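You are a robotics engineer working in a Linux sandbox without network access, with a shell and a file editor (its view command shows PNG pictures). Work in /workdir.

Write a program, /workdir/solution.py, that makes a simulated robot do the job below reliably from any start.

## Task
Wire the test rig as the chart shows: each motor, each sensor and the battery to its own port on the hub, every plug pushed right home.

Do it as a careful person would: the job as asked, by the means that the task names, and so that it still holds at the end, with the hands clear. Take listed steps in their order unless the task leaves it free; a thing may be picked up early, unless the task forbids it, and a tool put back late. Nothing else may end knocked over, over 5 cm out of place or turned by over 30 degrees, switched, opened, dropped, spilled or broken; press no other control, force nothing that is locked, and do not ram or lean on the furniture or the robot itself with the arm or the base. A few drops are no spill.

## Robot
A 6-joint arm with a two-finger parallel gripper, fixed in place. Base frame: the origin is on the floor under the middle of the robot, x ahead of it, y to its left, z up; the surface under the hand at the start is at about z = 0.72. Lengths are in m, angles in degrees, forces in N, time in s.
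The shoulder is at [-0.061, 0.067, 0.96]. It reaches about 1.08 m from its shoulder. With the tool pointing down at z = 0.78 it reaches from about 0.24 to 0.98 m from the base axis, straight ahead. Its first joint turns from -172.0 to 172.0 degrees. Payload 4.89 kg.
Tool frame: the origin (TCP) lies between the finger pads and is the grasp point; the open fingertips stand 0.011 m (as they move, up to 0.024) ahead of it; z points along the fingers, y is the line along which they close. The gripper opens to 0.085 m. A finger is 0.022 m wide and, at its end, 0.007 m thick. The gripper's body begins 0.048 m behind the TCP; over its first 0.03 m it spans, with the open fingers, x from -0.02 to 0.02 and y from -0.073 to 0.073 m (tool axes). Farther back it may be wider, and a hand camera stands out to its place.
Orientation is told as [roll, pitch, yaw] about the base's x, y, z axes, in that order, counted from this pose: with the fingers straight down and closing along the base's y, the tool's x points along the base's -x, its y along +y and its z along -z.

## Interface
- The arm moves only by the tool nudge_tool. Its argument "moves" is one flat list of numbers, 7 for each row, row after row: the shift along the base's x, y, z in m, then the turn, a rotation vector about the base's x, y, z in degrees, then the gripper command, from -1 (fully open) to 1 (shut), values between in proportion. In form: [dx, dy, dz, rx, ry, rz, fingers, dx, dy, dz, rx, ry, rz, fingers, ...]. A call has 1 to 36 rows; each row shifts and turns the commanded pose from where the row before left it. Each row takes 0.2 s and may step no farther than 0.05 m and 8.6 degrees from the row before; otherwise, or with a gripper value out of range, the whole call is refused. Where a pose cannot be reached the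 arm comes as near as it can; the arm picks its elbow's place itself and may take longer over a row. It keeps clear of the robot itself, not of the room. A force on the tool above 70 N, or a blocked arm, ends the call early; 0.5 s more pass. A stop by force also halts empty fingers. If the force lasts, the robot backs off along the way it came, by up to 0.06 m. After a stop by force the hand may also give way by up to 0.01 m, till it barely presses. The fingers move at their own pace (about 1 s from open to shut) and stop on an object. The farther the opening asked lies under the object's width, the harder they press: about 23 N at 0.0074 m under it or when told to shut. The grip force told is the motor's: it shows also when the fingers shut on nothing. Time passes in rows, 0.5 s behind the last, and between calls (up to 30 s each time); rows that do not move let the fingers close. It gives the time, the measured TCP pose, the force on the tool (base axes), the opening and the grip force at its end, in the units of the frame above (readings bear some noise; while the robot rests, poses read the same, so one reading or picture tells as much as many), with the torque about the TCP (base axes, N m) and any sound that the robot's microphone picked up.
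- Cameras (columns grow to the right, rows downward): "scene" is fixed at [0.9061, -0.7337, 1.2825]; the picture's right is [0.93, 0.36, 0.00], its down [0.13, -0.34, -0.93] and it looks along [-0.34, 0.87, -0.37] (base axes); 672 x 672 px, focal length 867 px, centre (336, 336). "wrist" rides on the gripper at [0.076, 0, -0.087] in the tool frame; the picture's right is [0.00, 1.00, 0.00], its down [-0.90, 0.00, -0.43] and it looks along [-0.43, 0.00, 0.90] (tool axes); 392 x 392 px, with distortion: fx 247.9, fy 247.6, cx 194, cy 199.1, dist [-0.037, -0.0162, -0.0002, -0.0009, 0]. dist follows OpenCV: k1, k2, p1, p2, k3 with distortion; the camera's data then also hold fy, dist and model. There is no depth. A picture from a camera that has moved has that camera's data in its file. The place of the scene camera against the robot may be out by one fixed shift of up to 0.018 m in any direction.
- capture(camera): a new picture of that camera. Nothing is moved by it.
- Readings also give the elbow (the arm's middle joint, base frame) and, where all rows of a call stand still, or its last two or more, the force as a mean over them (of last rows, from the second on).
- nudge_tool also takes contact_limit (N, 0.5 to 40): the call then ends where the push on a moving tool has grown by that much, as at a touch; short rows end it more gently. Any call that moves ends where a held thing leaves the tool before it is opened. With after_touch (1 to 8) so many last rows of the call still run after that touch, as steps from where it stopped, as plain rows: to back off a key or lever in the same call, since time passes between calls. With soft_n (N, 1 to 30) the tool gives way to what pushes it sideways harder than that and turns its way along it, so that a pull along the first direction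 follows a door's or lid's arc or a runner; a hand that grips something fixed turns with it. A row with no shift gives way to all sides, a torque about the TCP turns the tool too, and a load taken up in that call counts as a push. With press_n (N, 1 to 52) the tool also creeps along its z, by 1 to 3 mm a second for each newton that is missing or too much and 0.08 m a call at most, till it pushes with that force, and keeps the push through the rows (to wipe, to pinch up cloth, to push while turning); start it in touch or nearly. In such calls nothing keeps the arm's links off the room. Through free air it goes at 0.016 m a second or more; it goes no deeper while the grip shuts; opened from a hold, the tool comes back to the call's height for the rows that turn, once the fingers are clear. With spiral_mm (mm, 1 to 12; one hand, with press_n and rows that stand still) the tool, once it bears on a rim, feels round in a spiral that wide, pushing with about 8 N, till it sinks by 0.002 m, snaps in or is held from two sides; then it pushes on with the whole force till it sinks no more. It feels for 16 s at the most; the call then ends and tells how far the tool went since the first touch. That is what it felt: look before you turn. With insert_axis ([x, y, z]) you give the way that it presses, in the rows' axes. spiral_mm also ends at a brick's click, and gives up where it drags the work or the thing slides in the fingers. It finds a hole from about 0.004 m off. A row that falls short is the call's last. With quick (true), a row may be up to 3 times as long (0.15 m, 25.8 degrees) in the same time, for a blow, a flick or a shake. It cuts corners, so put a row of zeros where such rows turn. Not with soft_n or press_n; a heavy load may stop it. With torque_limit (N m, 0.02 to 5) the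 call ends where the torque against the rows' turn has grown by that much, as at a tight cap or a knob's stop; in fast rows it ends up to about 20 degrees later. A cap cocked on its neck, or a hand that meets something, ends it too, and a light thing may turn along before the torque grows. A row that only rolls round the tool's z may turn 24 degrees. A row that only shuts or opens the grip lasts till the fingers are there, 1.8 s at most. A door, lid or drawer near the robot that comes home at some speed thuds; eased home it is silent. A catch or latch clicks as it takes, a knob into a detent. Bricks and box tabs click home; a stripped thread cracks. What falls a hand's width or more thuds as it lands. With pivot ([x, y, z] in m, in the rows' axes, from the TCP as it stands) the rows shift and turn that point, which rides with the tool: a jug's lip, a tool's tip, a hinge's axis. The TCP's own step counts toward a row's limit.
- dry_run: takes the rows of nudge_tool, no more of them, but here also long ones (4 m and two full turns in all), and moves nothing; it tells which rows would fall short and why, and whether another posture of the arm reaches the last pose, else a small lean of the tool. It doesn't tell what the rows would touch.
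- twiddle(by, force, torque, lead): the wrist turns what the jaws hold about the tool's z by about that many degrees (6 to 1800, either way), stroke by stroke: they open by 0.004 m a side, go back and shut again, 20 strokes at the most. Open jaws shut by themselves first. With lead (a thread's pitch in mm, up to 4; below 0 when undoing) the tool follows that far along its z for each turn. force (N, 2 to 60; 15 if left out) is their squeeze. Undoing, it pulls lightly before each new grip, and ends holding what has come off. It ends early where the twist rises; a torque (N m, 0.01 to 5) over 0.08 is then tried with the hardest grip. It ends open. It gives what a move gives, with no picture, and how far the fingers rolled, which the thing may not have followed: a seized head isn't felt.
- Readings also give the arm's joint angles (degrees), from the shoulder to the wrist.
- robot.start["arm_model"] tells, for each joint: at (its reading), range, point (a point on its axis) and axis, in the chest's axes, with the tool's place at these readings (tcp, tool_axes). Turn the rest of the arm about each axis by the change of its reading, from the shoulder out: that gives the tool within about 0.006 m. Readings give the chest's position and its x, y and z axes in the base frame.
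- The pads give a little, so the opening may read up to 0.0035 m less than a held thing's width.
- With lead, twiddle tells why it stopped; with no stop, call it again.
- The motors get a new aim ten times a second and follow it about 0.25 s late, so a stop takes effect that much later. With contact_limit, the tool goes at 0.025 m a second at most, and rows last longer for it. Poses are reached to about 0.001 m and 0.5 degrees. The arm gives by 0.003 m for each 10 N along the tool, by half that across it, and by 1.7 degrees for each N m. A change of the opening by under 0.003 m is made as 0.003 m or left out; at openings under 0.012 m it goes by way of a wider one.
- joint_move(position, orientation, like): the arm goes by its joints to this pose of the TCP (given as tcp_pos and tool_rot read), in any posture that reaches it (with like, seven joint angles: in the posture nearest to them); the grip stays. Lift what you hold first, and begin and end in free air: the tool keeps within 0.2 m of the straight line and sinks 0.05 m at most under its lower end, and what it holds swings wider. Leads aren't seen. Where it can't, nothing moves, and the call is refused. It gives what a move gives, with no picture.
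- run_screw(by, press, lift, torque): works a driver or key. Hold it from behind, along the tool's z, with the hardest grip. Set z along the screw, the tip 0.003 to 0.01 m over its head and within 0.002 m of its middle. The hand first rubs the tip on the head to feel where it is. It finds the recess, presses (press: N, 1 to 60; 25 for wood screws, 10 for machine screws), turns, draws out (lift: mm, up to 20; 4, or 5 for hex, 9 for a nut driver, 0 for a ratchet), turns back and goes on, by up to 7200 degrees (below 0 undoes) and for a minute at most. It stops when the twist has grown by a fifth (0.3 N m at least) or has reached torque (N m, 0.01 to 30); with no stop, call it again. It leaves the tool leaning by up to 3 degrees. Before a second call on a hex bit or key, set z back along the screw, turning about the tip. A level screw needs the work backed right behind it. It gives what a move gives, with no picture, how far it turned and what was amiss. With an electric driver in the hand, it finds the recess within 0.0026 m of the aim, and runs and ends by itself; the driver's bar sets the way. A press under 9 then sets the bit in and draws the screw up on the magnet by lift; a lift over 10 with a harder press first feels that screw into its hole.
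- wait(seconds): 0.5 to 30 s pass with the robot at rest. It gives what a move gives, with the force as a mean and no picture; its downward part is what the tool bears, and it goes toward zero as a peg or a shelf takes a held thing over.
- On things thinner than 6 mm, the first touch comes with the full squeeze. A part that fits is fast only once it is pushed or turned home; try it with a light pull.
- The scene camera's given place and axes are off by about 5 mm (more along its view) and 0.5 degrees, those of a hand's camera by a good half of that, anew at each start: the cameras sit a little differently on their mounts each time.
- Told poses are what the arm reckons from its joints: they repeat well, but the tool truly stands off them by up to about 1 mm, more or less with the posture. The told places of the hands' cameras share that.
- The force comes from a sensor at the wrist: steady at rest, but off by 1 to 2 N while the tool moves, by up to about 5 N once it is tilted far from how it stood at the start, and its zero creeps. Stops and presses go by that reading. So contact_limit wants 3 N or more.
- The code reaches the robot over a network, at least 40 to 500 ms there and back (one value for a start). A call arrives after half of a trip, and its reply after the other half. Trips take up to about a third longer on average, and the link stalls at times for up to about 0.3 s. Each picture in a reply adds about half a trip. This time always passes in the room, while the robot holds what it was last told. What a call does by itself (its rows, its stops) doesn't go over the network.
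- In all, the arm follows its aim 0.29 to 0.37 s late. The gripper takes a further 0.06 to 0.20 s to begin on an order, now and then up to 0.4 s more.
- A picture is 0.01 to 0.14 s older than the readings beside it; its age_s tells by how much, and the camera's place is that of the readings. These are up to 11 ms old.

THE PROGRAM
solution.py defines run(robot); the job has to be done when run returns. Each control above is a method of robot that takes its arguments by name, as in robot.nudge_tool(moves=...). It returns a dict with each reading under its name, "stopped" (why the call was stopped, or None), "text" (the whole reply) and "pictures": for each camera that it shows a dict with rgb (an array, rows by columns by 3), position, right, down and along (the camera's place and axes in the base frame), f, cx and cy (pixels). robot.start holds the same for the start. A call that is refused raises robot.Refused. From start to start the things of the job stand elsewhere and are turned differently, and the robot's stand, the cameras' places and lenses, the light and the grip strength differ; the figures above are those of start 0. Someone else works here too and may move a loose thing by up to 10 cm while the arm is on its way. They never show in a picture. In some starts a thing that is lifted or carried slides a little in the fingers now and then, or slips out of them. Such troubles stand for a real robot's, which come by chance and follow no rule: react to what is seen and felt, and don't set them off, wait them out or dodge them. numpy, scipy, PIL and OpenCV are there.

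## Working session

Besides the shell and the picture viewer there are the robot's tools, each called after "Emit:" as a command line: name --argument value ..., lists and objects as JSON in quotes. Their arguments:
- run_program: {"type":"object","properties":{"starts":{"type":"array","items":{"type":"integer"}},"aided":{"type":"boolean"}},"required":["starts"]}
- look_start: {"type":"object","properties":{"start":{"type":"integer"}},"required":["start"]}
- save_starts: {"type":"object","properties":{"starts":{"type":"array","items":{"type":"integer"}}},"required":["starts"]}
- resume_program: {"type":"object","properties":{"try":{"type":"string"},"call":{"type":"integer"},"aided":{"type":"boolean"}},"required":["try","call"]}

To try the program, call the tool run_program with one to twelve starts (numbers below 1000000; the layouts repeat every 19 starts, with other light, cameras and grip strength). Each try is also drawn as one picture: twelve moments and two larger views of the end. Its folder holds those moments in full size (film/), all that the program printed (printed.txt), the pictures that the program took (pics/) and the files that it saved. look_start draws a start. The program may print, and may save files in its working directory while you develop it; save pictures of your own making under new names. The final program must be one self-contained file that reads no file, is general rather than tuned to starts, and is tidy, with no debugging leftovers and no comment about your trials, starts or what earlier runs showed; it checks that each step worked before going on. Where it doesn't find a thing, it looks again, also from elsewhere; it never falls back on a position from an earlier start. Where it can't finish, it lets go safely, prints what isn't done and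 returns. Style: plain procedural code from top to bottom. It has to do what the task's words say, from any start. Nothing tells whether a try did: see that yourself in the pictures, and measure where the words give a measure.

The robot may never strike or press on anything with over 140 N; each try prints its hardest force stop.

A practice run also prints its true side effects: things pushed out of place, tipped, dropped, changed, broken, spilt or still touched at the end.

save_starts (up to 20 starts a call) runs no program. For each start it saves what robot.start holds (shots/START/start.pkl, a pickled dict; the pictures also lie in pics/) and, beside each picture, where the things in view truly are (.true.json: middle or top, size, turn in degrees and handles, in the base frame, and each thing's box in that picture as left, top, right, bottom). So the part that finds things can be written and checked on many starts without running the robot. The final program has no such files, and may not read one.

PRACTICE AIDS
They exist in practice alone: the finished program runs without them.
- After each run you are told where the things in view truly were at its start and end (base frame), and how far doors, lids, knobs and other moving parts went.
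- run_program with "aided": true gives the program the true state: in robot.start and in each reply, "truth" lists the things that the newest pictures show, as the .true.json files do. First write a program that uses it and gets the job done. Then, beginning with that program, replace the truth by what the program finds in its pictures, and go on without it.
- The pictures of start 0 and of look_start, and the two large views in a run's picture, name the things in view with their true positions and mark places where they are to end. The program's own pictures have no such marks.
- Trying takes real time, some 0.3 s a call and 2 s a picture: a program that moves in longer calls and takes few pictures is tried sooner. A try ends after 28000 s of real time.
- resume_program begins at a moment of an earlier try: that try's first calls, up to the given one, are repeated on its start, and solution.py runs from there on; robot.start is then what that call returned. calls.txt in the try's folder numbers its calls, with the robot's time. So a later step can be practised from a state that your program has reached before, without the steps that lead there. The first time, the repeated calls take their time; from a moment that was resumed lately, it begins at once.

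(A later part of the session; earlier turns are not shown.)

```bash
cd /workdir; cat > a1.py <<'E'
import pickle,numpy as np
np.set_printoptions(precision=4,suppress=True,linewidth=200)
d=pickle.load(open('shots/0/start.pkl','rb'));s=d['pictures']['scene']
P=np.array([(457,418),(508,457),(563,498),(630,550),(660,572),(690,595),(722,620),(756,645),(792,672),(828,700),(925,773),(1025,850),(1117,920),(1221,997)])/3+[180,160]
r=s['along']+np.outer((P[:,0]-s['cx'])/s['f'],s['right'])+np.outer((P[:,1]-s['cy'])/s['f'],s['down'])
X=s['position']+r*((0.745-s['position'][2])/r[:,2])[:,None]
u=X[-1]-X[0];u/=np.linalg.norm(u)
print(X,(X-X[6])@u,np.degrees(np.arctan2(u[1],u[0]))+90)
E
python3 a1.py
cat > solution.py <<'E'
import numpy as np, time, pickle
from scipy.spatial.transform import Rotation as Rot
R0=np.diag([-1.,1,-1])
def run(robot):
    st={'p':np.array(robot.start['tcp_pos']),'R':Rot.from_euler('xyz',robot.start['tool_rot'],degrees=True)}
    log=[]
    def go(p,yaw,pitch=0,g=-1):
        R=Rot.from_euler('xyz',[0,pitch,yaw],degrees=True)
        d=np.array(p)-st['p']; rv=(R*st['R'].inv()).as_rotvec(degrees=True)
        n=int(max(1,np.ceil(np.linalg.norm(d)/0.04),np.ceil(np.linalg.norm(rv)/8)))
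        t0=time.time()
        r=robot.nudge_tool(moves=[*map(float,d/n),*map(float,rv/n),g]*n)
        t1=time.time()
        st['p']=np.array(p);st['R']=R
        print(np.round(p,4),yaw,pitch,'real',round(t1-t0,2),list(r['pictures'].keys()),r['text'])
        c=robot.capture(camera='wrist')
        print('cap',round(time.time()-t1,2),c['text'],list(c.keys()))
        log.append((dict(r),dict(c)))
        return r
    h=np.radians(46.5); n=np.array([np.cos(h),np.sin(h),0]); u=np.array([np.sin(h),-np.cos(h),0])
    c=np.array([0.585,0.49,0.745])
    for a in (-0.25,0,0.25):
        go(c+u*a-n*0.12+[0,0,0.17],46.5)
    for a in (0.3,0.18,0.06,-0.06,-0.2,-0.3):
        go(c+u*a-n*0.045+[0,0,0.05],46.5)
    go(c-n*0.1+[0,0,0.15],46.5,-35)
    pickle.dump(log,open('log.pkl','wb'))
E
```

```text
[[0.3405 0.7017 0.745 ]
 [0.3952 0.6465 0.745 ]
 [0.4489 0.5934 0.745 ]
 [0.5096 0.5314 0.745 ]
 [0.5343 0.5073 0.745 ]
 [0.5584 0.4829 0.745 ]
 [0.5832 0.4573 0.745 ]
 [0.6079 0.4333 0.745 ]
 [0.633  0.4083 0.745 ]
 [0.6573 0.3834 0.745 ]
 [0.7169 0.3241 0.745 ]
 [0.7719 0.2681 0.745 ]
 [0.8171 0.2226 0.745 ]
 [0.863  0.1779 0.745 ]] [-0.3444 -0.2667 -0.1912 -0.1044 -0.0699 -0.0356  0.      0.0344  0.0699  0.1046  0.1887  0.2672  0.3314  0.3954] 44.92138377179617
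```

```bash
cd /workdir; sed -i 's/46.5/45/g; s/0.585,0.49,0.745/0.583,0.457,0.745/; s/(0.3,0.18,0.06,-0.06,-0.2,-0.3)/(0.36,0.23,0.07,0,-0.07,-0.19,-0.3)/' solution.py
```

```text
(no output)
```

Emit:
run_program --starts '[0]' --aided true

```text
start 0: the program ran to its end; ended at 23 s after 22 calls; force stops 0; side effects: none; picture: runs/002_start0/film.png
truly, at the start (base frame, m): blue lead middle [0.256, 0.481, 0.723]; blue plug middle [0.284, 0.605, 0.727], turned -24.0 degrees; blue plug middle [0.33, 0.585, 0.727], turned -24.0 degrees; blue lead middle [0.336, 0.407, 0.723]; blue plug middle [0.394, 0.52, 0.727], turned -39.0 degrees; blue plug middle [0.433, 0.488, 0.727], turned -39.0 degrees; blue lead middle [0.379, 0.288, 0.725]; blue plug middle [0.435, 0.407, 0.727], turned -36.0 degrees; blue plug middle [0.469, 0.371, 0.727], turned -39.0 degrees; red lead middle [0.433, 0.375, 0.728]; red plug middle [0.539, 0.438, 0.727], turned -72.0 degrees; red plug middle [0.555, 0.391, 0.727], turned -71.0 degrees; yellow lead middle [0.44, 0.232, 0.724]; yellow plug middle [0.533, 0.314, 0.727], turned -60.0 degrees; yellow plug middle [0.559, 0.272, 0.727], turned -61.0 degrees; yellow lead middle [0.668, 0.118, 0.725]
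truly, at the end (base frame, m): blue lead middle [0.256, 0.481, 0.723]; blue plug middle [0.284, 0.605, 0.727], turned -24.0 degrees; blue plug middle [0.33, 0.585, 0.727], turned -24.0 degrees; blue lead middle [0.336, 0.407, 0.723]; blue plug middle [0.394, 0.52, 0.727], turned -39.0 degrees; blue plug middle [0.433, 0.488, 0.727], turned -39.0 degrees; blue lead middle [0.379, 0.288, 0.725]; blue plug middle [0.435, 0.407, 0.727], turned -36.0 degrees; blue plug middle [0.469, 0.371, 0.727], turned -39.0 degrees; red lead middle [0.433, 0.375, 0.728]; red plug middle [0.539, 0.438, 0.727], turned -72.0 degrees; red plug middle [0.555, 0.391, 0.727], turned -71.0 degrees; yellow lead middle [0.44, 0.232, 0.724]; yellow plug middle [0.533, 0.314, 0.727], turned -60.0 degrees; yellow plug middle [0.559, 0.272, 0.727], turned -61.0 degrees; yellow lead middle [0.668, 0.118, 0.725]
0.01]
gripper_width: 0.0851
grasp_force: 0.0
joint angles: [28.9, 35.9, 0.0, 97.2, 133.2, 90.2, -15.8]
elbow: [0.275, 0.127, 1.3039]
joints allow a turn about the tool's z of: [190.0, -160.0]
chest position: [-0.0001, -0.0, 0.9599]
chest axes: [[1.0, 0.0001, 0.0], [-0.0001, 1.0, 0.0], [0.0, 0.0, 1.0]]
cap 0.75 taken ['stopped', 'text', 'taken', 'truth', 'pictures']
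[0.5017 0.4747 0.795 ] 45 0 real 0.67 [] t: 15.8
tcp_pos: [0.5032, 0.4736, 0.7947]
tool_rot: [-0.3, 0.0, 44.8]
contact_force: [0.3, 0.2, -0.1]
moment: [-0.01, 0.05, 0.01]
gripper_width: 0.0851
grasp_force: 0.0
joint angles: [35.1, 35.8, 0.0, 97.4, 133.3, 90.2, -9.7]
elbow: [0.2589, 0.1491, 1.305]
joints allow a turn about the tool's z of: [180.0, -160.0]
chest position: [-0.0001, -0.0, 0.9599]
chest axes: [[1.0, 0.0001, 0.0], [-0.0001, 1.0, 0.0], [0.0, 0.0, 1.0]]
cap 0.71 taken ['stopped', 'text', 'taken', 'truth', 'pictures']
[0.4168 0.5595 0.795 ] 45 0 real 0.8 [] t: 17.6
tcp_pos: [0.4177, 0.5583, 0.7952]
tool_rot: [-0.2, 0.0, 44.8]
contact_force: [0.1, 0.1, 0.1]
moment: [0.0, 0.01, -0.01]
gripper_width: 0.0851
grasp_force: 0.2
joint angles: [45.8, 37.2, 0.0, 94.6, 131.8, 90.2, 0.9]
elbow: [0.2341, 0.1891, 1.2979]
joints allow a turn about the tool's z of: [170.0, -170.0]
chest position: [-0.0001, -0.0, 0.9599]
chest axes: [[1.0, 0.0001, 0.0], [-0.0001, 1.0, 0.0], [0.0, 0.0, 1.0]]
cap 0.76 taken ['stopped', 'text', 'taken', 'truth', 'pictures']
[0.339  0.6373 0.795 ] 45 0 real 0.75 [] t: 19.2
tcp_pos: [0.3395, 0.6362, 0.7946]
tool_rot: [-0.3, 0.0, 44.8]
contact_force: [0.3, -0.2, 0.0]
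moment: [0.03, 0.04, 0.01]
gripper_width: 0.0851
grasp_force: 0.1
joint angles: [55.2, 40.6, 0.0, 88.2, 128.7, 90.3, 10.5]
elbow: [0.2119, 0.231, 1.283]
joints allow a turn about the tool's z of: [160.0, -180.0]
chest position: [-0.0001, -0.0, 0.9599]
chest axes: [[1.0, 0.0001, 0.0], [-0.0001, 1.0, 0.0], [0.0, 0.0, 1.0]]
cap 0.92 taken ['stopped', 'text', 'taken', 'truth', 'pictures']
[0.5123 0.3863 0.895 ] 45 -35 real 1.5 [] t: 22.2
tcp_pos: [0.5129, 0.3852, 0.8949]
tool_rot: [0.0, -35.1, 44.9]
contact_force: [-0.5, 0.8, -1.2]
moment: [0.02, -0.14, -0.05]
gripper_width: 0.0851
grasp_force: 0.1
joint angles: [22.0, 18.2, 0.0, 127.8, 178.9, 77.1, -19.1]
elbow: [0.181, 0.056, 1.3639]
joints allow a turn about the tool's z of: [190.0, -150.0]
chest position: [-0.0001, -0.0, 0.9599]
chest axes: [[1.0, -0.0001, 0.0], [0.0001, 1.0, 0.0], [0.0, 0.0, 1.0]]
cap 0.92 taken ['stopped', 'text', 'taken', 'truth', 'pictures']
```

```bash
cd /workdir; ls runs/002_start0 runs/002_start0/*/; head -30 runs/002_start0/calls.txt | cut -c1-200; python3 -c "
import cv2,numpy as np,glob
f=sorted(glob.glob('runs/002_start0/pics/*wrist.png'));print(f)
ims=[cv2.imread(x) for x in f][-11:]
ims=[cv2.resize(x,None,fx=1.7,fy=1.7,interpolation=cv2.INTER_CUBIC) for x in ims]
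cv2.imwrite('v/a.png',np.vstack([np.hstack(ims[:3]),np.hstack([ims[3],ims[4],ims[10]])]))
ims=[cv2.imread(x) for x in f][-11:]
cv2.imwrite('v/b.png',np.hstack([cv2.resize(x,None,fx=2.5,fy=2.5,interpolation=cv2.INTER_CUBIC) for x in (ims[6],ims[8])]))
"
```

```text
runs/002_start0:
calls.txt
film
film.png
log.pkl
pics
printed.txt
solution.py

runs/002_start0/film/:
00_0s.png
01_0s.png
02_7s.png
03_7s.png
04_7s.png
05_13s.png
06_13s.png
07_19s.png
08_19s.png
09_19s.png
10_23s.png
11_23s.png

runs/002_start0/pics/:
000_scene.json
000_scene.png
000_wrist.json
000_wrist.png
002_wrist.json
002_wrist.png
004_wrist.json
004_wrist.png
007_wrist.json
007_wrist.png
009_wrist.json
009_wrist.png
011_wrist.json
011_wrist.png
014_wrist.json
014_wrist.png
016_wrist.json
016_wrist.png
018_wrist.json
018_wrist.png
020_wrist.json
020_wrist.png
023_wrist.json
023_wrist.png
025_wrist.json
025_wrist.png
1 2.0 s nudge_tool
2 2.1 s capture
3 4.4 s nudge_tool
4 4.5 s capture
5 6.8 s nudge_tool
6 6.9 s capture
7 8.8 s nudge_tool
8 9.1 s capture
9 10.9 s nudge_tool
10 11.1 s capture
11 13.0 s nudge_tool
12 13.1 s capture
13 14.4 s nudge_tool
14 14.6 s capture
15 15.8 s nudge_tool
16 16.0 s capture
17 17.6 s nudge_tool
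18 17.7 s capture
19 19.2 s nudge_tool
20 19.4 s capture
21 22.2 s nudge_tool
22 22.4 s capture
['runs/002_start0/pics/000_wrist.png', 'runs/002_start0/pics/002_wrist.png', 'runs/002_start0/pics/004_wrist.png', 'runs/002_start0/pics/007_wrist.png', 'runs/002_start0/pics/009_wrist.png', 'runs/002_start0/pics/011_wrist.png', 'runs/002_start0/pics/014_wrist.png', 'runs/002_start0/pics/016_wrist.png', 'runs/002_start0/pics/018_wrist.png', 'runs/002_start0/pics/020_wrist.png', 'runs/002_start0/pics/023_wrist.png', 'runs/002_start0/pics/025_wrist.png']
```

View /workdir/v/a.png

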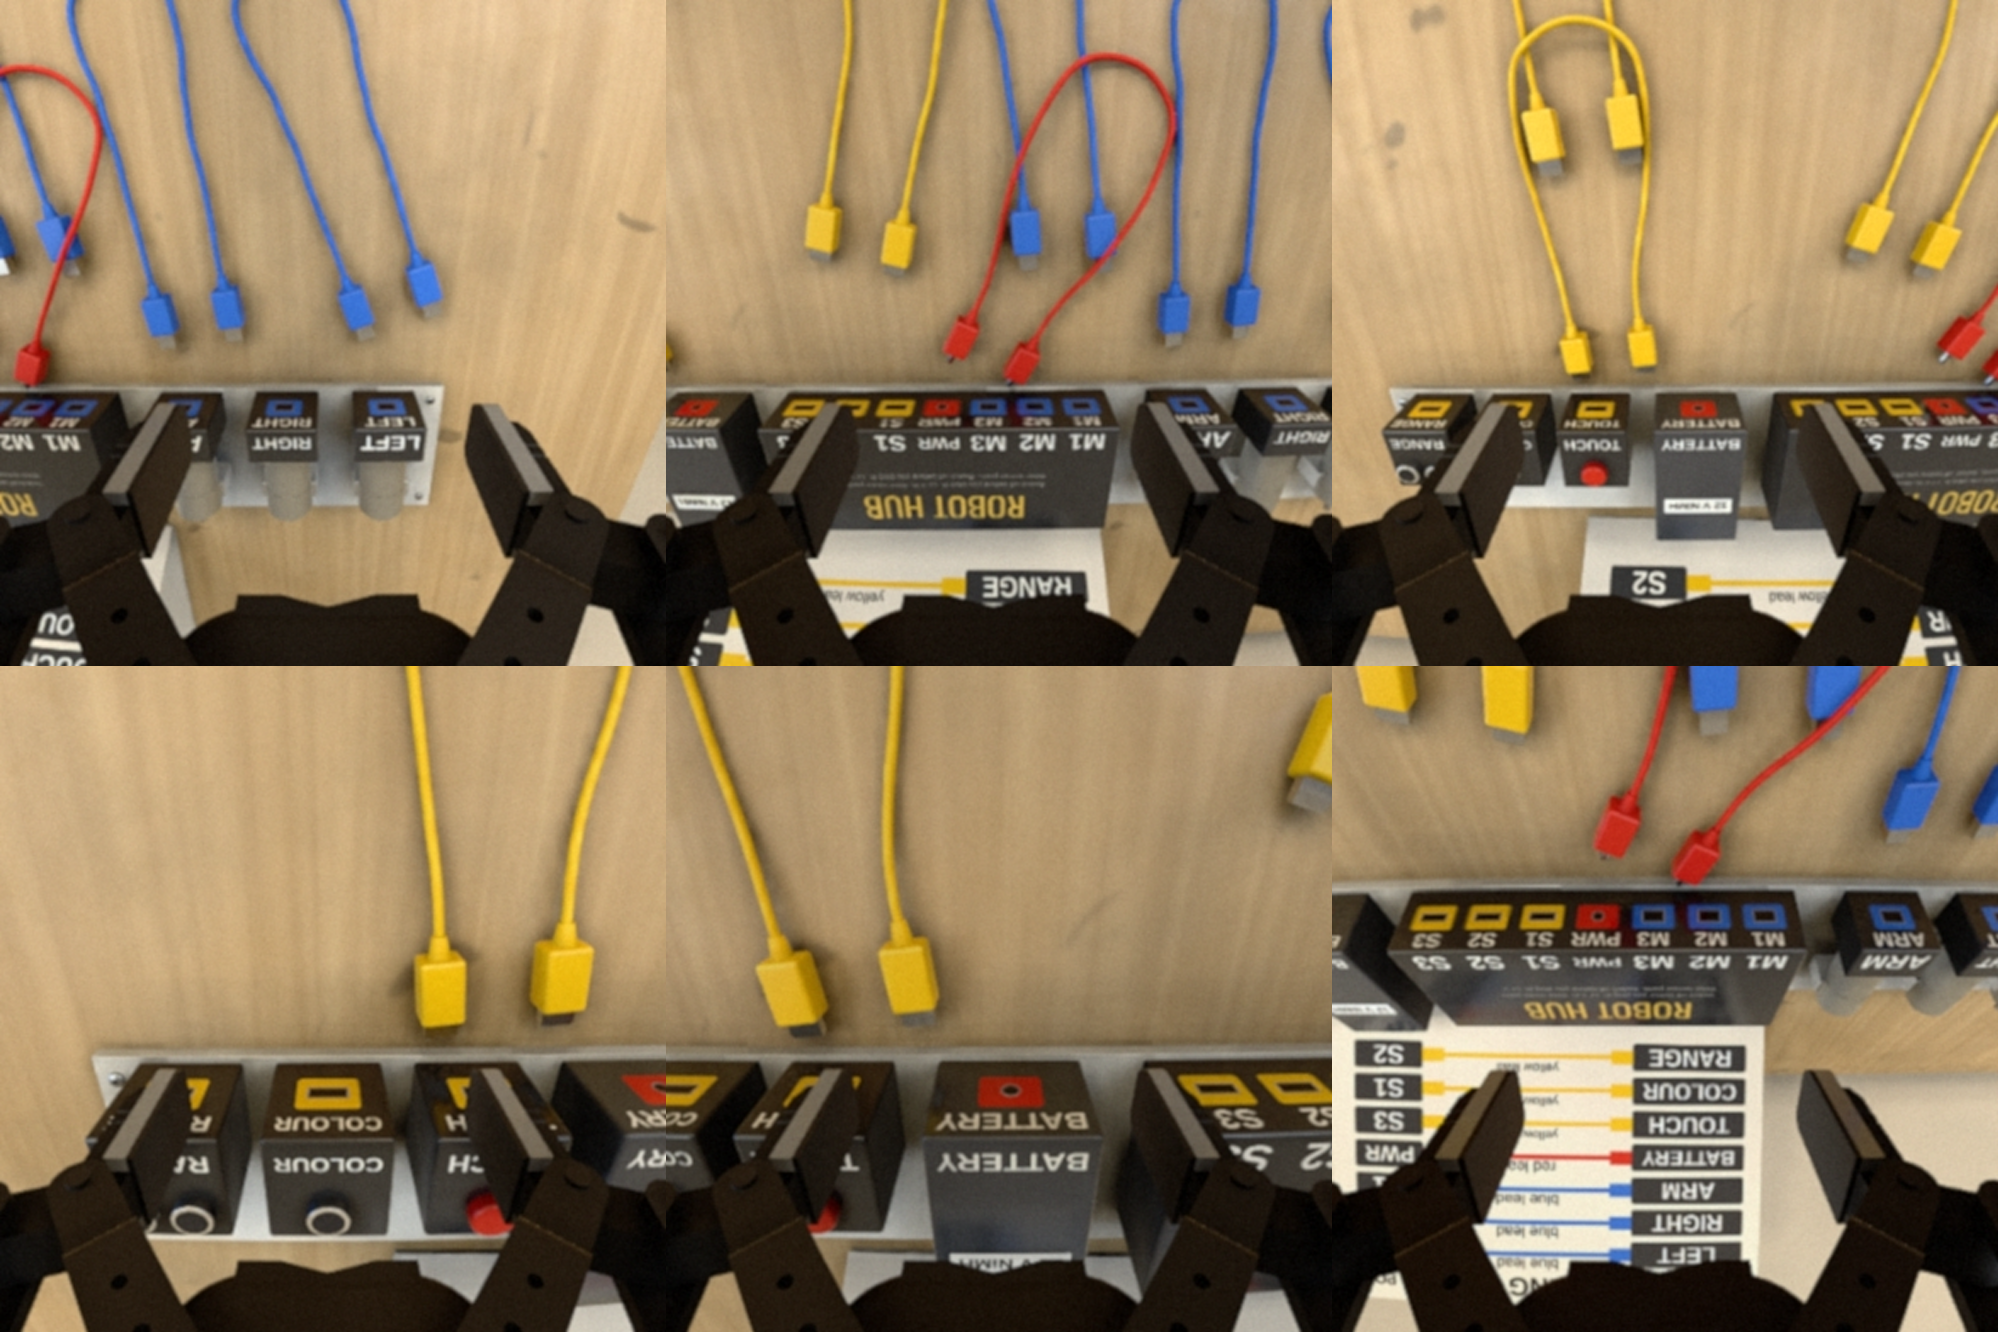

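View /workdir/v/b.png

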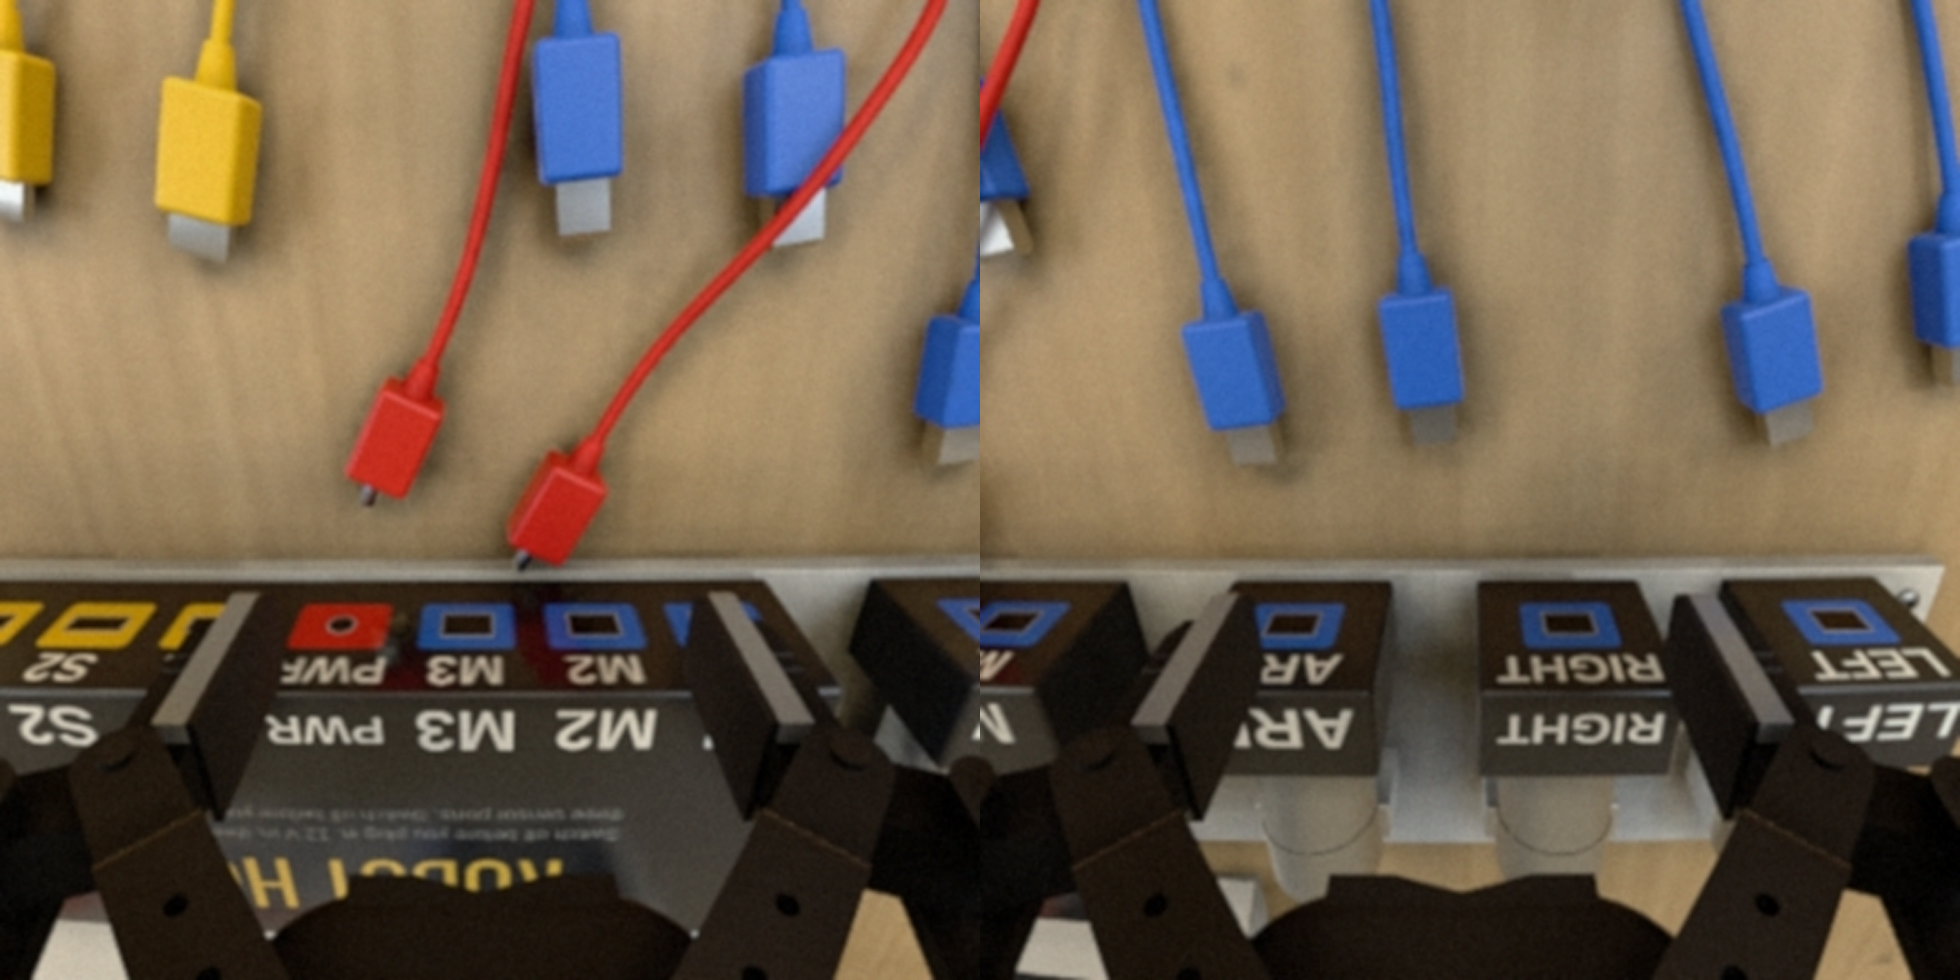

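```bash
cd /workdir; cat > solution.py <<'E'
import numpy as np, time, pickle
from scipy.spatial.transform import Rotation as Rot
def run(robot):
    st={'p':np.array(robot.start['tcp_pos']),'R':Rot.from_euler('xyz',robot.start['tool_rot'],degrees=True)}
    log=[]
    def go(p,yaw,pitch=0,g=-1,roll=0,pic=True):
        R=Rot.from_euler('xyz',[roll,pitch,yaw],degrees=True)
        d=np.array(p)-st['p']; rv=(R*st['R'].inv()).as_rotvec(degrees=True)
        n=int(max(1,np.ceil(np.linalg.norm(d)/0.04),np.ceil(np.linalg.norm(rv)/8)))
        r=robot.nudge_tool(moves=[*map(float,d/n),*map(float,rv/n),g]*n+[0,0,0,0,0,0,g]*3)
        st['p']=np.array(p);st['R']=R
        e=np.array(r['tcp_pos'])-p
        if not pic: return
        c=robot.capture(camera='wrist')
        print(len(log),np.round(e*1000,1),r['tool_rot'],r['contact_force'],r['stopped'],r['gripper_width'])
        log.append((dict(r),dict(c)))
        return r
    h=np.radians(45); n=np.array([np.cos(h),np.sin(h),0]); u=np.array([np.sin(h),-np.cos(h),0])
    c=np.array([0.583,0.457,0.745])
    for a in (-0.25,0,0.28):
        go(c+u*a-n*0.08+[0,0,0.10],45,-25)
        go(c+u*(a+0.04)-n*0.07+[0,0,0.09],45+35,-15)
        go(c+u*(a-0.04)-n*0.07+[0,0,0.09],45-35,-15)
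        go(c+u*a-n*0.08+[0,0,0.08],45,0)
    for a in (0.395,0.33,0.267,0.189,0.09,0,-0.09,-0.19,-0.267,-0.344):
        go(c+u*a-n*0.025+[0,0,0.04],45,-30)
    go(c-n*0.05+[0,0,0.12],45,0,pic=False)
    go(c+n*0.03+[0,0,0.065],45,0)
    go(c-n*0.1+[0,0,0.12],45,0,pic=False)
    go(c-n*0.06+[0,0,0.20],45,-50)
    go(c-n*0.10+[0,0,0.22],45,-60)
    go(c-n*0.1+[0,0,0.12],45,0,pic=False)
    for p,y in (([0.533,0.314],30),([0.555,0.391],19),([0.33,0.585],66)):
        go([*p,0.80],y,0)
        go([*p,0.76],y,0)
        go([*p,0.80],y,0,pic=False)
        go([*p,0.80],y+90,0,pic=False)
        go([*p,0.765],y+90,-20)
        go([*p,0.80],y+135,0,pic=False)
        go([*p,0.765],y+135,-20)
        go([*p,0.83],y+90,0,pic=False)
        go([*p,0.83],y,0,pic=False)
    for g in (-0.5,0,0.3,0.55,1):
        go([*p,0.83],y,0,g=g)
    pickle.dump(log,open('log.pkl','wb'))
E
```

```text
(no output)
```

Emit:
run_program --starts '[0]'

```text
start 0: the program ran to its end; ended at 153 s after 102 calls; force stops 5, the hardest at 86 N; side effects: none; picture: runs/003_start0/film.png
truly, at the start (base frame, m): blue lead middle [0.256, 0.481, 0.723]; blue plug middle [0.284, 0.605, 0.727], turned -24.0 degrees; blue plug middle [0.33, 0.585, 0.727], turned -24.0 degrees; blue lead middle [0.336, 0.407, 0.723]; blue plug middle [0.394, 0.52, 0.727], turned -39.0 degrees; blue plug middle [0.433, 0.488, 0.727], turned -39.0 degrees; blue lead middle [0.379, 0.288, 0.725]; blue plug middle [0.435, 0.407, 0.727], turned -36.0 degrees; blue plug middle [0.469, 0.371, 0.727], turned -39.0 degrees; red lead middle [0.433, 0.375, 0.728]; red plug middle [0.539, 0.438, 0.727], turned -72.0 degrees; red plug middle [0.555, 0.391, 0.727], turned -71.0 degrees; yellow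 lead middle [0.44, 0.232, 0.724]; yellow plug middle [0.533, 0.314, 0.727], turned -60.0 degrees; yellow plug middle [0.559, 0.272, 0.727], turned -61.0 degrees; yellow lead middle [0.668, 0.118, 0.725]
truly, at the end (base frame, m): blue lead middle [0.256, 0.481, 0.723]; blue plug middle [0.284, 0.605, 0.727], turned -24.0 degrees; blue plug middle [0.33, 0.585, 0.727], turned -24.0 degrees; blue lead middle [0.336, 0.407, 0.723]; blue plug middle [0.394, 0.52, 0.727], turned -39.0 degrees; blue plug middle [0.433, 0.488, 0.727], turned -39.0 degrees; blue lead middle [0.379, 0.288, 0.725]; blue plug middle [0.435, 0.407, 0.727], turned -36.0 degrees; blue plug middle [0.469, 0.371, 0.727], turned -39.0 degrees; red lead middle [0.433, 0.375, 0.728]; red plug middle [0.539, 0.438, 0.727], turned -72.0 degrees; red plug middle [0.555, 0.391, 0.727], turned -71.0 degrees; yellow lead middle [0.44, 0.232, 0.724]; yellow plug middle [0.533, 0.314, 0.727], turned -60.0 degrees; yellow plug middle [0.559, 0.272, 0.727], turned -61.0 degrees; yellow lead middle [0.668, 0.118, 0.725]
4: the force on the tool passed its limit at 70 N (the readings are from after the stop); the commanded pose is now the measured one 0.0851
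16 [ 16.1 -17.9   2.1] [-0.3, -30.3, 45.0] [-1.6, -1.5, 1.8] None 0.086
17 [ 16.3 -17.8   2.3] [-0.5, -30.3, 45.0] [0.4, -1.4, 1.7] None 0.086
18 [ 16.8 -18.2   1.8] [-0.8, -30.2, 44.9] [-0.4, -3.1, 1.7] None 0.0851
19 [ 23.6 -22.5  -2. ] [-1.4, -30.0, 44.7] [20.0, -16.2, -6.2] None 0.0843
20 [ 78.4 -76.7  -2.3] [-2.1, -30.0, 44.4] [8.4, -6.8, 0.4] stopped in row 3: the force on the tool passed its limit at 86 N (the readings are from after the stop); the commanded pose is now the measured one 0.0843
21 [ 133.2 -130.9   -2.8] [-3.1, -29.8, 43.9] [4.7, -6.4, 0.4] stopped in row 3: the force on the tool passed its limit at 70 N (the readings are from after the stop); the commanded pose is now the measured one 0.084
22 [ 132.3 -129.3   -3.3] [-3.8, 0.1, 44.1] [-0.5, 0.0, 0.2] None 0.0851
23 [ 132.7 -129.6   -2.7] [-2.5, -49.9, 43.5] [-0.2, 0.7, -1.3] None 0.0851
24 [ 132.7 -129.7   -3.2] [-2.0, -59.9, 42.9] [-0.1, 0.9, -1.5] None 0.0851
25 [ 132.8 -129.7   -3. ] [-3.9, 0.0, 29.2] [-0.4, 0.4, 0.3] None 0.0851
26 [ 132.1 -129.9   -3.3] [-3.9, 0.0, 29.3] [-0.5, -0.7, 0.6] None 0.0851
27 [ 132.8 -130.1   -2.9] [-3.5, -19.9, 119.0] [0.6, 0.2, 0.0] None 0.0851
28 [ 132.2 -130.    -3.2] [-3.6, -20.0, 164.1] [0.7, -0.7, 0.3] None 0.0851
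29 [ 131.3 -129.4   -3.4] [-3.7, 0.1, 18.3] [-0.2, -0.6, -0.1] None 0.0851
30 [ 132.5 -129.3   -3.1] [-3.7, 0.1, 18.3] [-0.4, -0.4, 0.2] None 0.0851
31 [ 136.4 -131.8   10.6] [-6.5, -19.6, 108.8] [-2.4, -1.3, 1.5] stopped in row 6: the force on the tool passed its limit at 70 N (the readings are from after the stop); the commanded pose is now the measured one 0.0857
32 [ 138.8 -128.8   19.6] [-8.2, -19.0, 155.0] [-0.9, 5.6, 19.7] None 0.0865
33 [ 137.1 -131.4   10.3] [-6.1, 0.7, 65.7] [0.6, -0.3, -0.3] None 0.0851
34 [ 137.1 -131.3   10.8] [-6.1, 0.7, 65.7] [-0.3, -0.2, -0.3] None 0.0851
35 [ 137.3 -131.7   10.7] [-6.2, -19.4, 155.6] [0.8, -0.6, -0.1] None 0.0851
36 [ 137.2 -131.1   10.5] [-5.8, -19.4, -159.2] [0.5, -0.6, 0.5] None 0.0851
37 [ 136.9 -131.5   10.2] [-5.9, 0.4, 65.7] [0.1, -0.5, 0.0] None 0.0644
38 [ 136.9 -131.5   10.2] [-5.9, 0.4, 65.7] [0.2, -0.2, 0.0] None 0.0423
39 [ 136.9 -131.5   10.2] [-5.9, 0.4, 65.7] [0.3, -0.5, 0.0] None 0.0305
40 [ 136.9 -131.5   10.2] [-5.9, 0.4, 65.7] [-0.2, -0.1, -0.1] None 0.0193
41 [ 136.9 -131.5   10.2] [-5.9, 0.4, 65.7] [-0.3, -0.6, 0.1] None 0.0
```

```bash
cd /workdir; head -18 runs/003_start0/printed.txt | cut -c1-130; python3 -c "
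import cv2,numpy as np,pickle
L=pickle.load(open('runs/003_start0/log.pkl','rb'))
ims=[c['pictures']['wrist']['rgb'][...,::-1] for r,c in L]
s=[np.rot90(ims[i],2) for i in range(15)]
cv2.imwrite('v/a.png',np.vstack([np.hstack(s[i:i+5]) for i in (0,5,10)]))
"
```

```text
0 [ 0.5 -0.7  0.4] [0.0, -25.0, 44.8] [-0.2, 0.4, -0.1] None 0.0851
1 [ 0.6 -0.2  0.2] [-0.2, -15.1, 80.0] [0.1, 0.3, -0.6] None 0.0851
2 [ 0.9 -0.1  0.7] [0.1, -15.1, 10.0] [-0.4, 0.2, -0.7] None 0.0851
3 [ 0.4 -0.   0.3] [0.1, 0.0, 45.1] [-0.2, 0.1, -0.2] None 0.0851
4 [ 0.3 -0.4  0.9] [0.0, -25.2, 44.9] [-0.5, 0.2, -0.7] None 0.0851
5 [ 1.  -0.2  0.9] [-0.2, -15.3, 79.7] [0.2, -0.2, -0.2] None 0.0851
6 [ 0.7 -0.5  1.1] [0.0, -15.1, 9.9] [-0.2, 0.3, -0.5] None 0.0851
7 [ 1.  -0.   0.4] [-0.1, -0.1, 45.0] [-0.2, 0.1, 0.3] None 0.0851
8 [ 0.2 -0.   0.6] [0.0, -25.2, 44.8] [-0.3, 0.8, -0.9] None 0.0851
9 [0.1 0.1 0.8] [0.3, -15.2, 79.9] [-0.2, 0.2, -0.9] None 0.0851
10 [0.2 0.9 1.2] [-0.2, -15.3, 10.1] [-0.3, 0.0, -0.1] None 0.0851
11 [-0.1  1.   0.8] [-0.2, 0.0, 45.0] [-0.3, 0.3, -0.3] None 0.0851
12 [-0.5 -0.   2.7] [0.1, -30.2, 45.0] [-3.9, -1.2, 3.5] None 0.0857
13 [ 7.1 -7.8  2.8] [-0.3, -30.3, 45.1] [-1.3, -1.4, 1.4] stopped in row 4: the force on the tool passed its limit at 70 N (the re
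14 [ 7.6 -8.2  2.5] [-0.4, -30.3, 45.0] [-0.5, -2.2, 0.8] None 0.086
15 [ 16.6 -17.7   2. ] [-0.5, -30.3, 45.0] [0.5, -0.7, 1.3] stopped in row 4: the force on the tool passed its limit at 70 N (the 
16 [ 16.1 -17.9   2.1] [-0.3, -30.3, 45.0] [-1.6, -1.5, 1.8] None 0.086
17 [ 16.3 -17.8   2.3] [-0.5, -30.3, 45.0] [0.4, -1.4, 1.7] None 0.086
```

View /workdir/v/a.png

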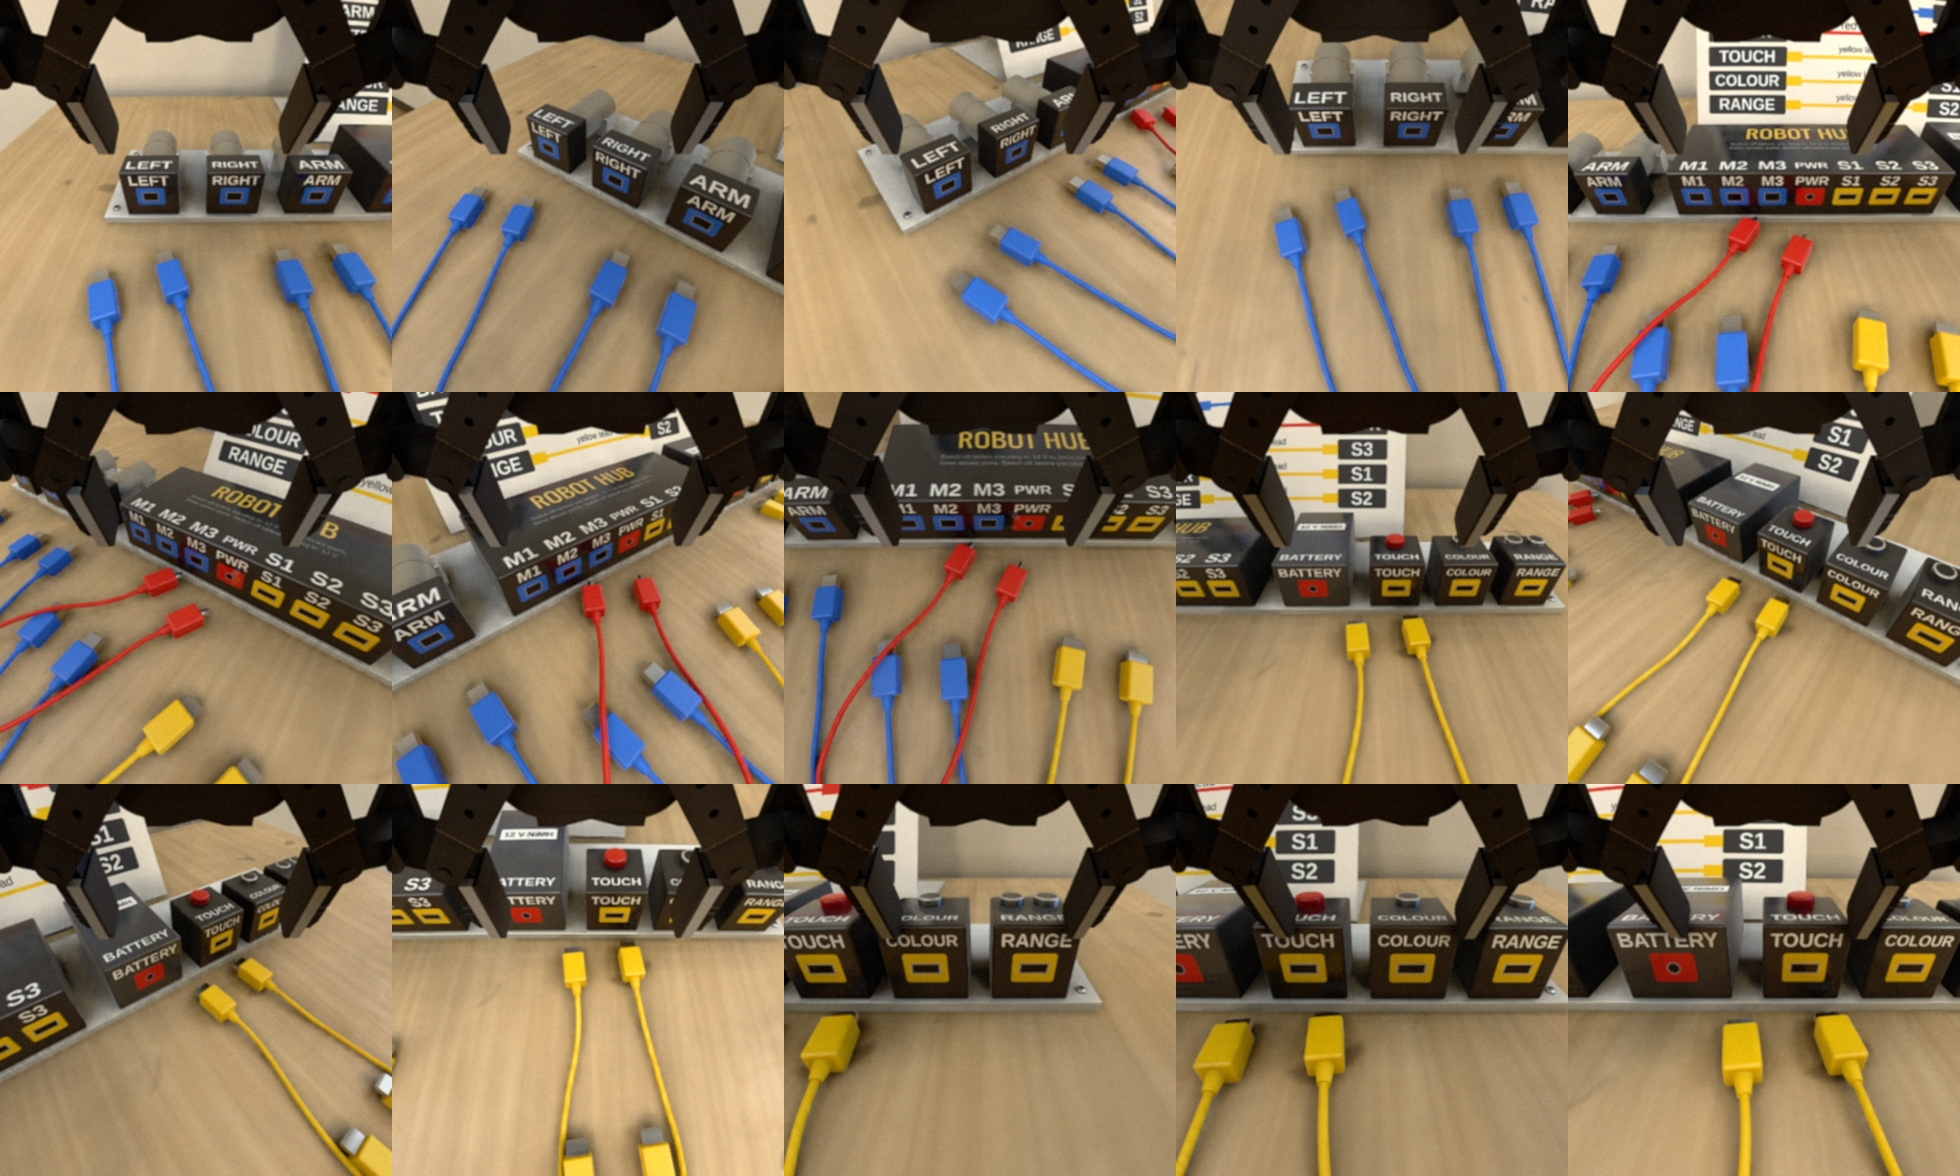

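```bash
cd /workdir; cat > solution.py <<'E'
import numpy as np, time, pickle
from scipy.spatial.transform import Rotation as Rot
def run(robot):
    st={'r':robot.start}
    log=[]
    def go(p,yaw,pitch=0,g=-1,roll=0,pic=True):
        R=Rot.from_euler('xyz',[roll,pitch,yaw],degrees=True)
        for k in range(2 if pic else 1):
            d=np.array(p)-st['r']['tcp_pos']; rv=(R*Rot.from_euler('xyz',st['r']['tool_rot'],degrees=True).inv()).as_rotvec(degrees=True)
            n=int(max(1,np.ceil(np.linalg.norm(d)/0.04),np.ceil(np.linalg.norm(rv)/8)))
            r=robot.nudge_tool(moves=[*map(float,d/n),*map(float,rv/n),g]*n+[0,0,0,0,0,0,g]*3)
            st['r']=r
            if r['stopped']: raise RuntimeError(r['stopped'])
        e=np.array(r['tcp_pos'])-p
        if not pic: return
        c=robot.capture(camera='wrist')
        print(len(log),np.round(e*1000,1),r['tool_rot'],r['contact_force'],r['stopped'],r['gripper_width'])
        log.append((dict(r),dict(c)))
        pickle.dump(log,open('log.pkl','wb'))
        return r
    h=np.radians(45); n=np.array([np.cos(h),np.sin(h),0]); u=np.array([np.sin(h),-np.cos(h),0])
    c=np.array([0.583,0.457,0.745])
    go(c-n*0.05+[0,0,0.12],45,0,pic=False)
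    go(c+n*0.03+[0,0,0.065],45,0)
    go(c-n*0.1+[0,0,0.12],45,0,pic=False)
    go(c-n*0.06+[0,0,0.20],45,-50)
    go(c-n*0.10+[0,0,0.22],45,-60)
    go(c-n*0.1+[0,0,0.12],45,0,pic=False)
    for p,y in (([0.533,0.314],30),([0.555,0.391],19),([0.33,0.585],66)):
        go([*p,0.82],y,0)
        go([*p,0.765],y,0)
        go([*p,0.82],y,0,pic=False)
        go([*p,0.82],y+90,0,pic=False)
        go([*p,0.80],y+90,-20)
        go([*p,0.83],y+135,0,pic=False)
        go([*p,0.80],y+135,-15)
        go([*p,0.83],y+90,0,pic=False)
        go([*p,0.83],y,0,pic=False)
    for g in (-0.5,0,0.3,0.55,1):
        go([*p,0.83],y,0,g=g)
E
```

```text
(no output)
```

Emit:
run_program --starts '[0]'

```text
start 0: the program ran to its end; ended at 128 s after 78 calls; force stops 0; side effects: none; picture: runs/004_start0/film.png
truly, at the start (base frame, m): blue lead middle [0.256, 0.481, 0.723]; blue plug middle [0.284, 0.605, 0.727], turned -24.0 degrees; blue plug middle [0.33, 0.585, 0.727], turned -24.0 degrees; blue lead middle [0.336, 0.407, 0.723]; blue plug middle [0.394, 0.52, 0.727], turned -39.0 degrees; blue plug middle [0.433, 0.488, 0.727], turned -39.0 degrees; blue lead middle [0.379, 0.288, 0.725]; blue plug middle [0.435, 0.407, 0.727], turned -36.0 degrees; blue plug middle [0.469, 0.371, 0.727], turned -39.0 degrees; red lead middle [0.433, 0.375, 0.728]; red plug middle [0.539, 0.438, 0.727], turned -72.0 degrees; red plug middle [0.555, 0.391, 0.727], turned -71.0 degrees; yellow lead middle [0.44, 0.232, 0.724]; yellow plug middle [0.533, 0.314, 0.727], turned -60.0 degrees; yellow plug middle [0.559, 0.272, 0.727], turned -61.0 degrees; yellow lead middle [0.668, 0.118, 0.725]
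truly, at the end (base frame, m): blue lead middle [0.256, 0.481, 0.723]; blue plug middle [0.284, 0.605, 0.727], turned -24.0 degrees; blue plug middle [0.33, 0.585, 0.727], turned -24.0 degrees; blue lead middle [0.336, 0.407, 0.723]; blue plug middle [0.394, 0.52, 0.727], turned -39.0 degrees; blue plug middle [0.433, 0.488, 0.727], turned -39.0 degrees; blue lead middle [0.379, 0.288, 0.725]; blue plug middle [0.435, 0.407, 0.727], turned -36.0 degrees; blue plug middle [0.469, 0.371, 0.727], turned -39.0 degrees; red lead middle [0.433, 0.375, 0.728]; red plug middle [0.539, 0.438, 0.727], turned -72.0 degrees; red plug middle [0.555, 0.391, 0.727], turned -71.0 degrees; yellow lead middle [0.44, 0.232, 0.724]; yellow plug middle [0.533, 0.314, 0.727], turned -60.0 degrees; yellow plug middle [0.559, 0.272, 0.727], turned -61.0 degrees; yellow lead middle [0.668, 0.118, 0.725]
0 [ 0.1 -0.4 -0.2] [0.2, -0.2, 45.2] [0.0, -0.2, -0.3] None 0.0851
1 [-0.2  0.3 -0.6] [-0.2, -50.1, 45.4] [-0.3, 0.6, -1.2] None 0.0851
2 [ 0.3 -0.1  0.1] [0.0, -60.0, 44.9] [-0.1, 1.0, -1.2] None 0.0851
3 [ 0.5  0.3 -0.3] [0.2, -0.1, 30.0] [0.1, 0.2, -0.3] None 0.0851
4 [-0.1  0.4  0.2] [-0.3, 0.0, 30.0] [-0.6, -0.1, -0.1] None 0.0851
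5 [ 0.3  0.  -0.7] [0.0, -20.0, 120.0] [0.9, -0.3, -0.3] None 0.0851
6 [ 1.1  0.4 -0.1] [-0.3, -15.4, 165.1] [0.5, -0.4, 0.2] None 0.0851
7 [ 0.9 -0.2 -0.5] [-0.1, 0.3, 18.8] [-0.1, -0.1, -0.4] None 0.0851
8 [-0.2  0.3  0.3] [-0.1, 0.3, 18.8] [-0.5, -0.1, 0.1] None 0.0851
9 [-0.2 -0.2 -0.6] [-0.2, -20.0, 109.3] [0.9, -0.1, -0.5] None 0.0851
10 [0.  0.  0.4] [0.1, -14.9, 153.9] [1.0, -0.3, 0.2] None 0.0851
11 [ 0.4 -0.2  0.5] [0.0, 0.0, 66.0] [0.0, -0.1, 0.0] None 0.0851
12 [0.2 0.4 0.9] [0.0, 0.0, 66.0] [0.1, -0.5, 0.1] None 0.0851
13 [ 0.1  0.2 -0.2] [0.4, -20.0, 155.9] [0.5, -0.1, 0.4] None 0.0851
14 [-0.5  0.7 -0.2] [0.0, -14.8, -158.8] [0.6, -0.3, 0.8] None 0.0851
15 [ 0.6 -0.3 -0.4] [0.2, 0.2, 65.9] [0.0, -0.5, -0.1] None 0.0644
16 [-0.1 -0.7 -0.5] [-0.1, -0.1, 65.9] [0.2, -0.1, 0.1] None 0.0423
17 [ 0.4  0.6 -0.6] [-0.1, -0.1, 65.9] [0.0, -0.4, -0.3] None 0.0305
18 [ 0.  -0.4  0.3] [-0.1, -0.1, 65.9] [-0.3, -0.5, 0.2] None 0.0193
19 [ 0.  -0.5  0.3] [-0.1, -0.1, 65.9] [-0.1, -0.3, 0.1] None 0.0
```

```bash
cd /workdir; python3 -c "
import cv2,numpy as np,pickle
L=pickle.load(open('runs/004_start0/log.pkl','rb'))
ims=[np.rot90(c['pictures']['wrist']['rgb'][...,::-1],2) for r,c in L]
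z=lambda i:cv2.resize(ims[i][100:260,116:276],None,fx=2.45,fy=2.45,interpolation=cv2.INTER_CUBIC)
z2=lambda i:cv2.resize(ims[i][130:230,146:246],(392,392),interpolation=cv2.INTER_CUBIC)
cv2.imwrite('v/a.png',np.vstack([np.hstack([ims[0],ims[1],ims[2],ims[17],ims[18]]),np.hstack([z(4),z2(5),z2(6),z(8),z2(9)]),np.hstack([z2(10),z(12),z2(13),z2(14),ims[19]])]))
"
```

```text
(no output)
```

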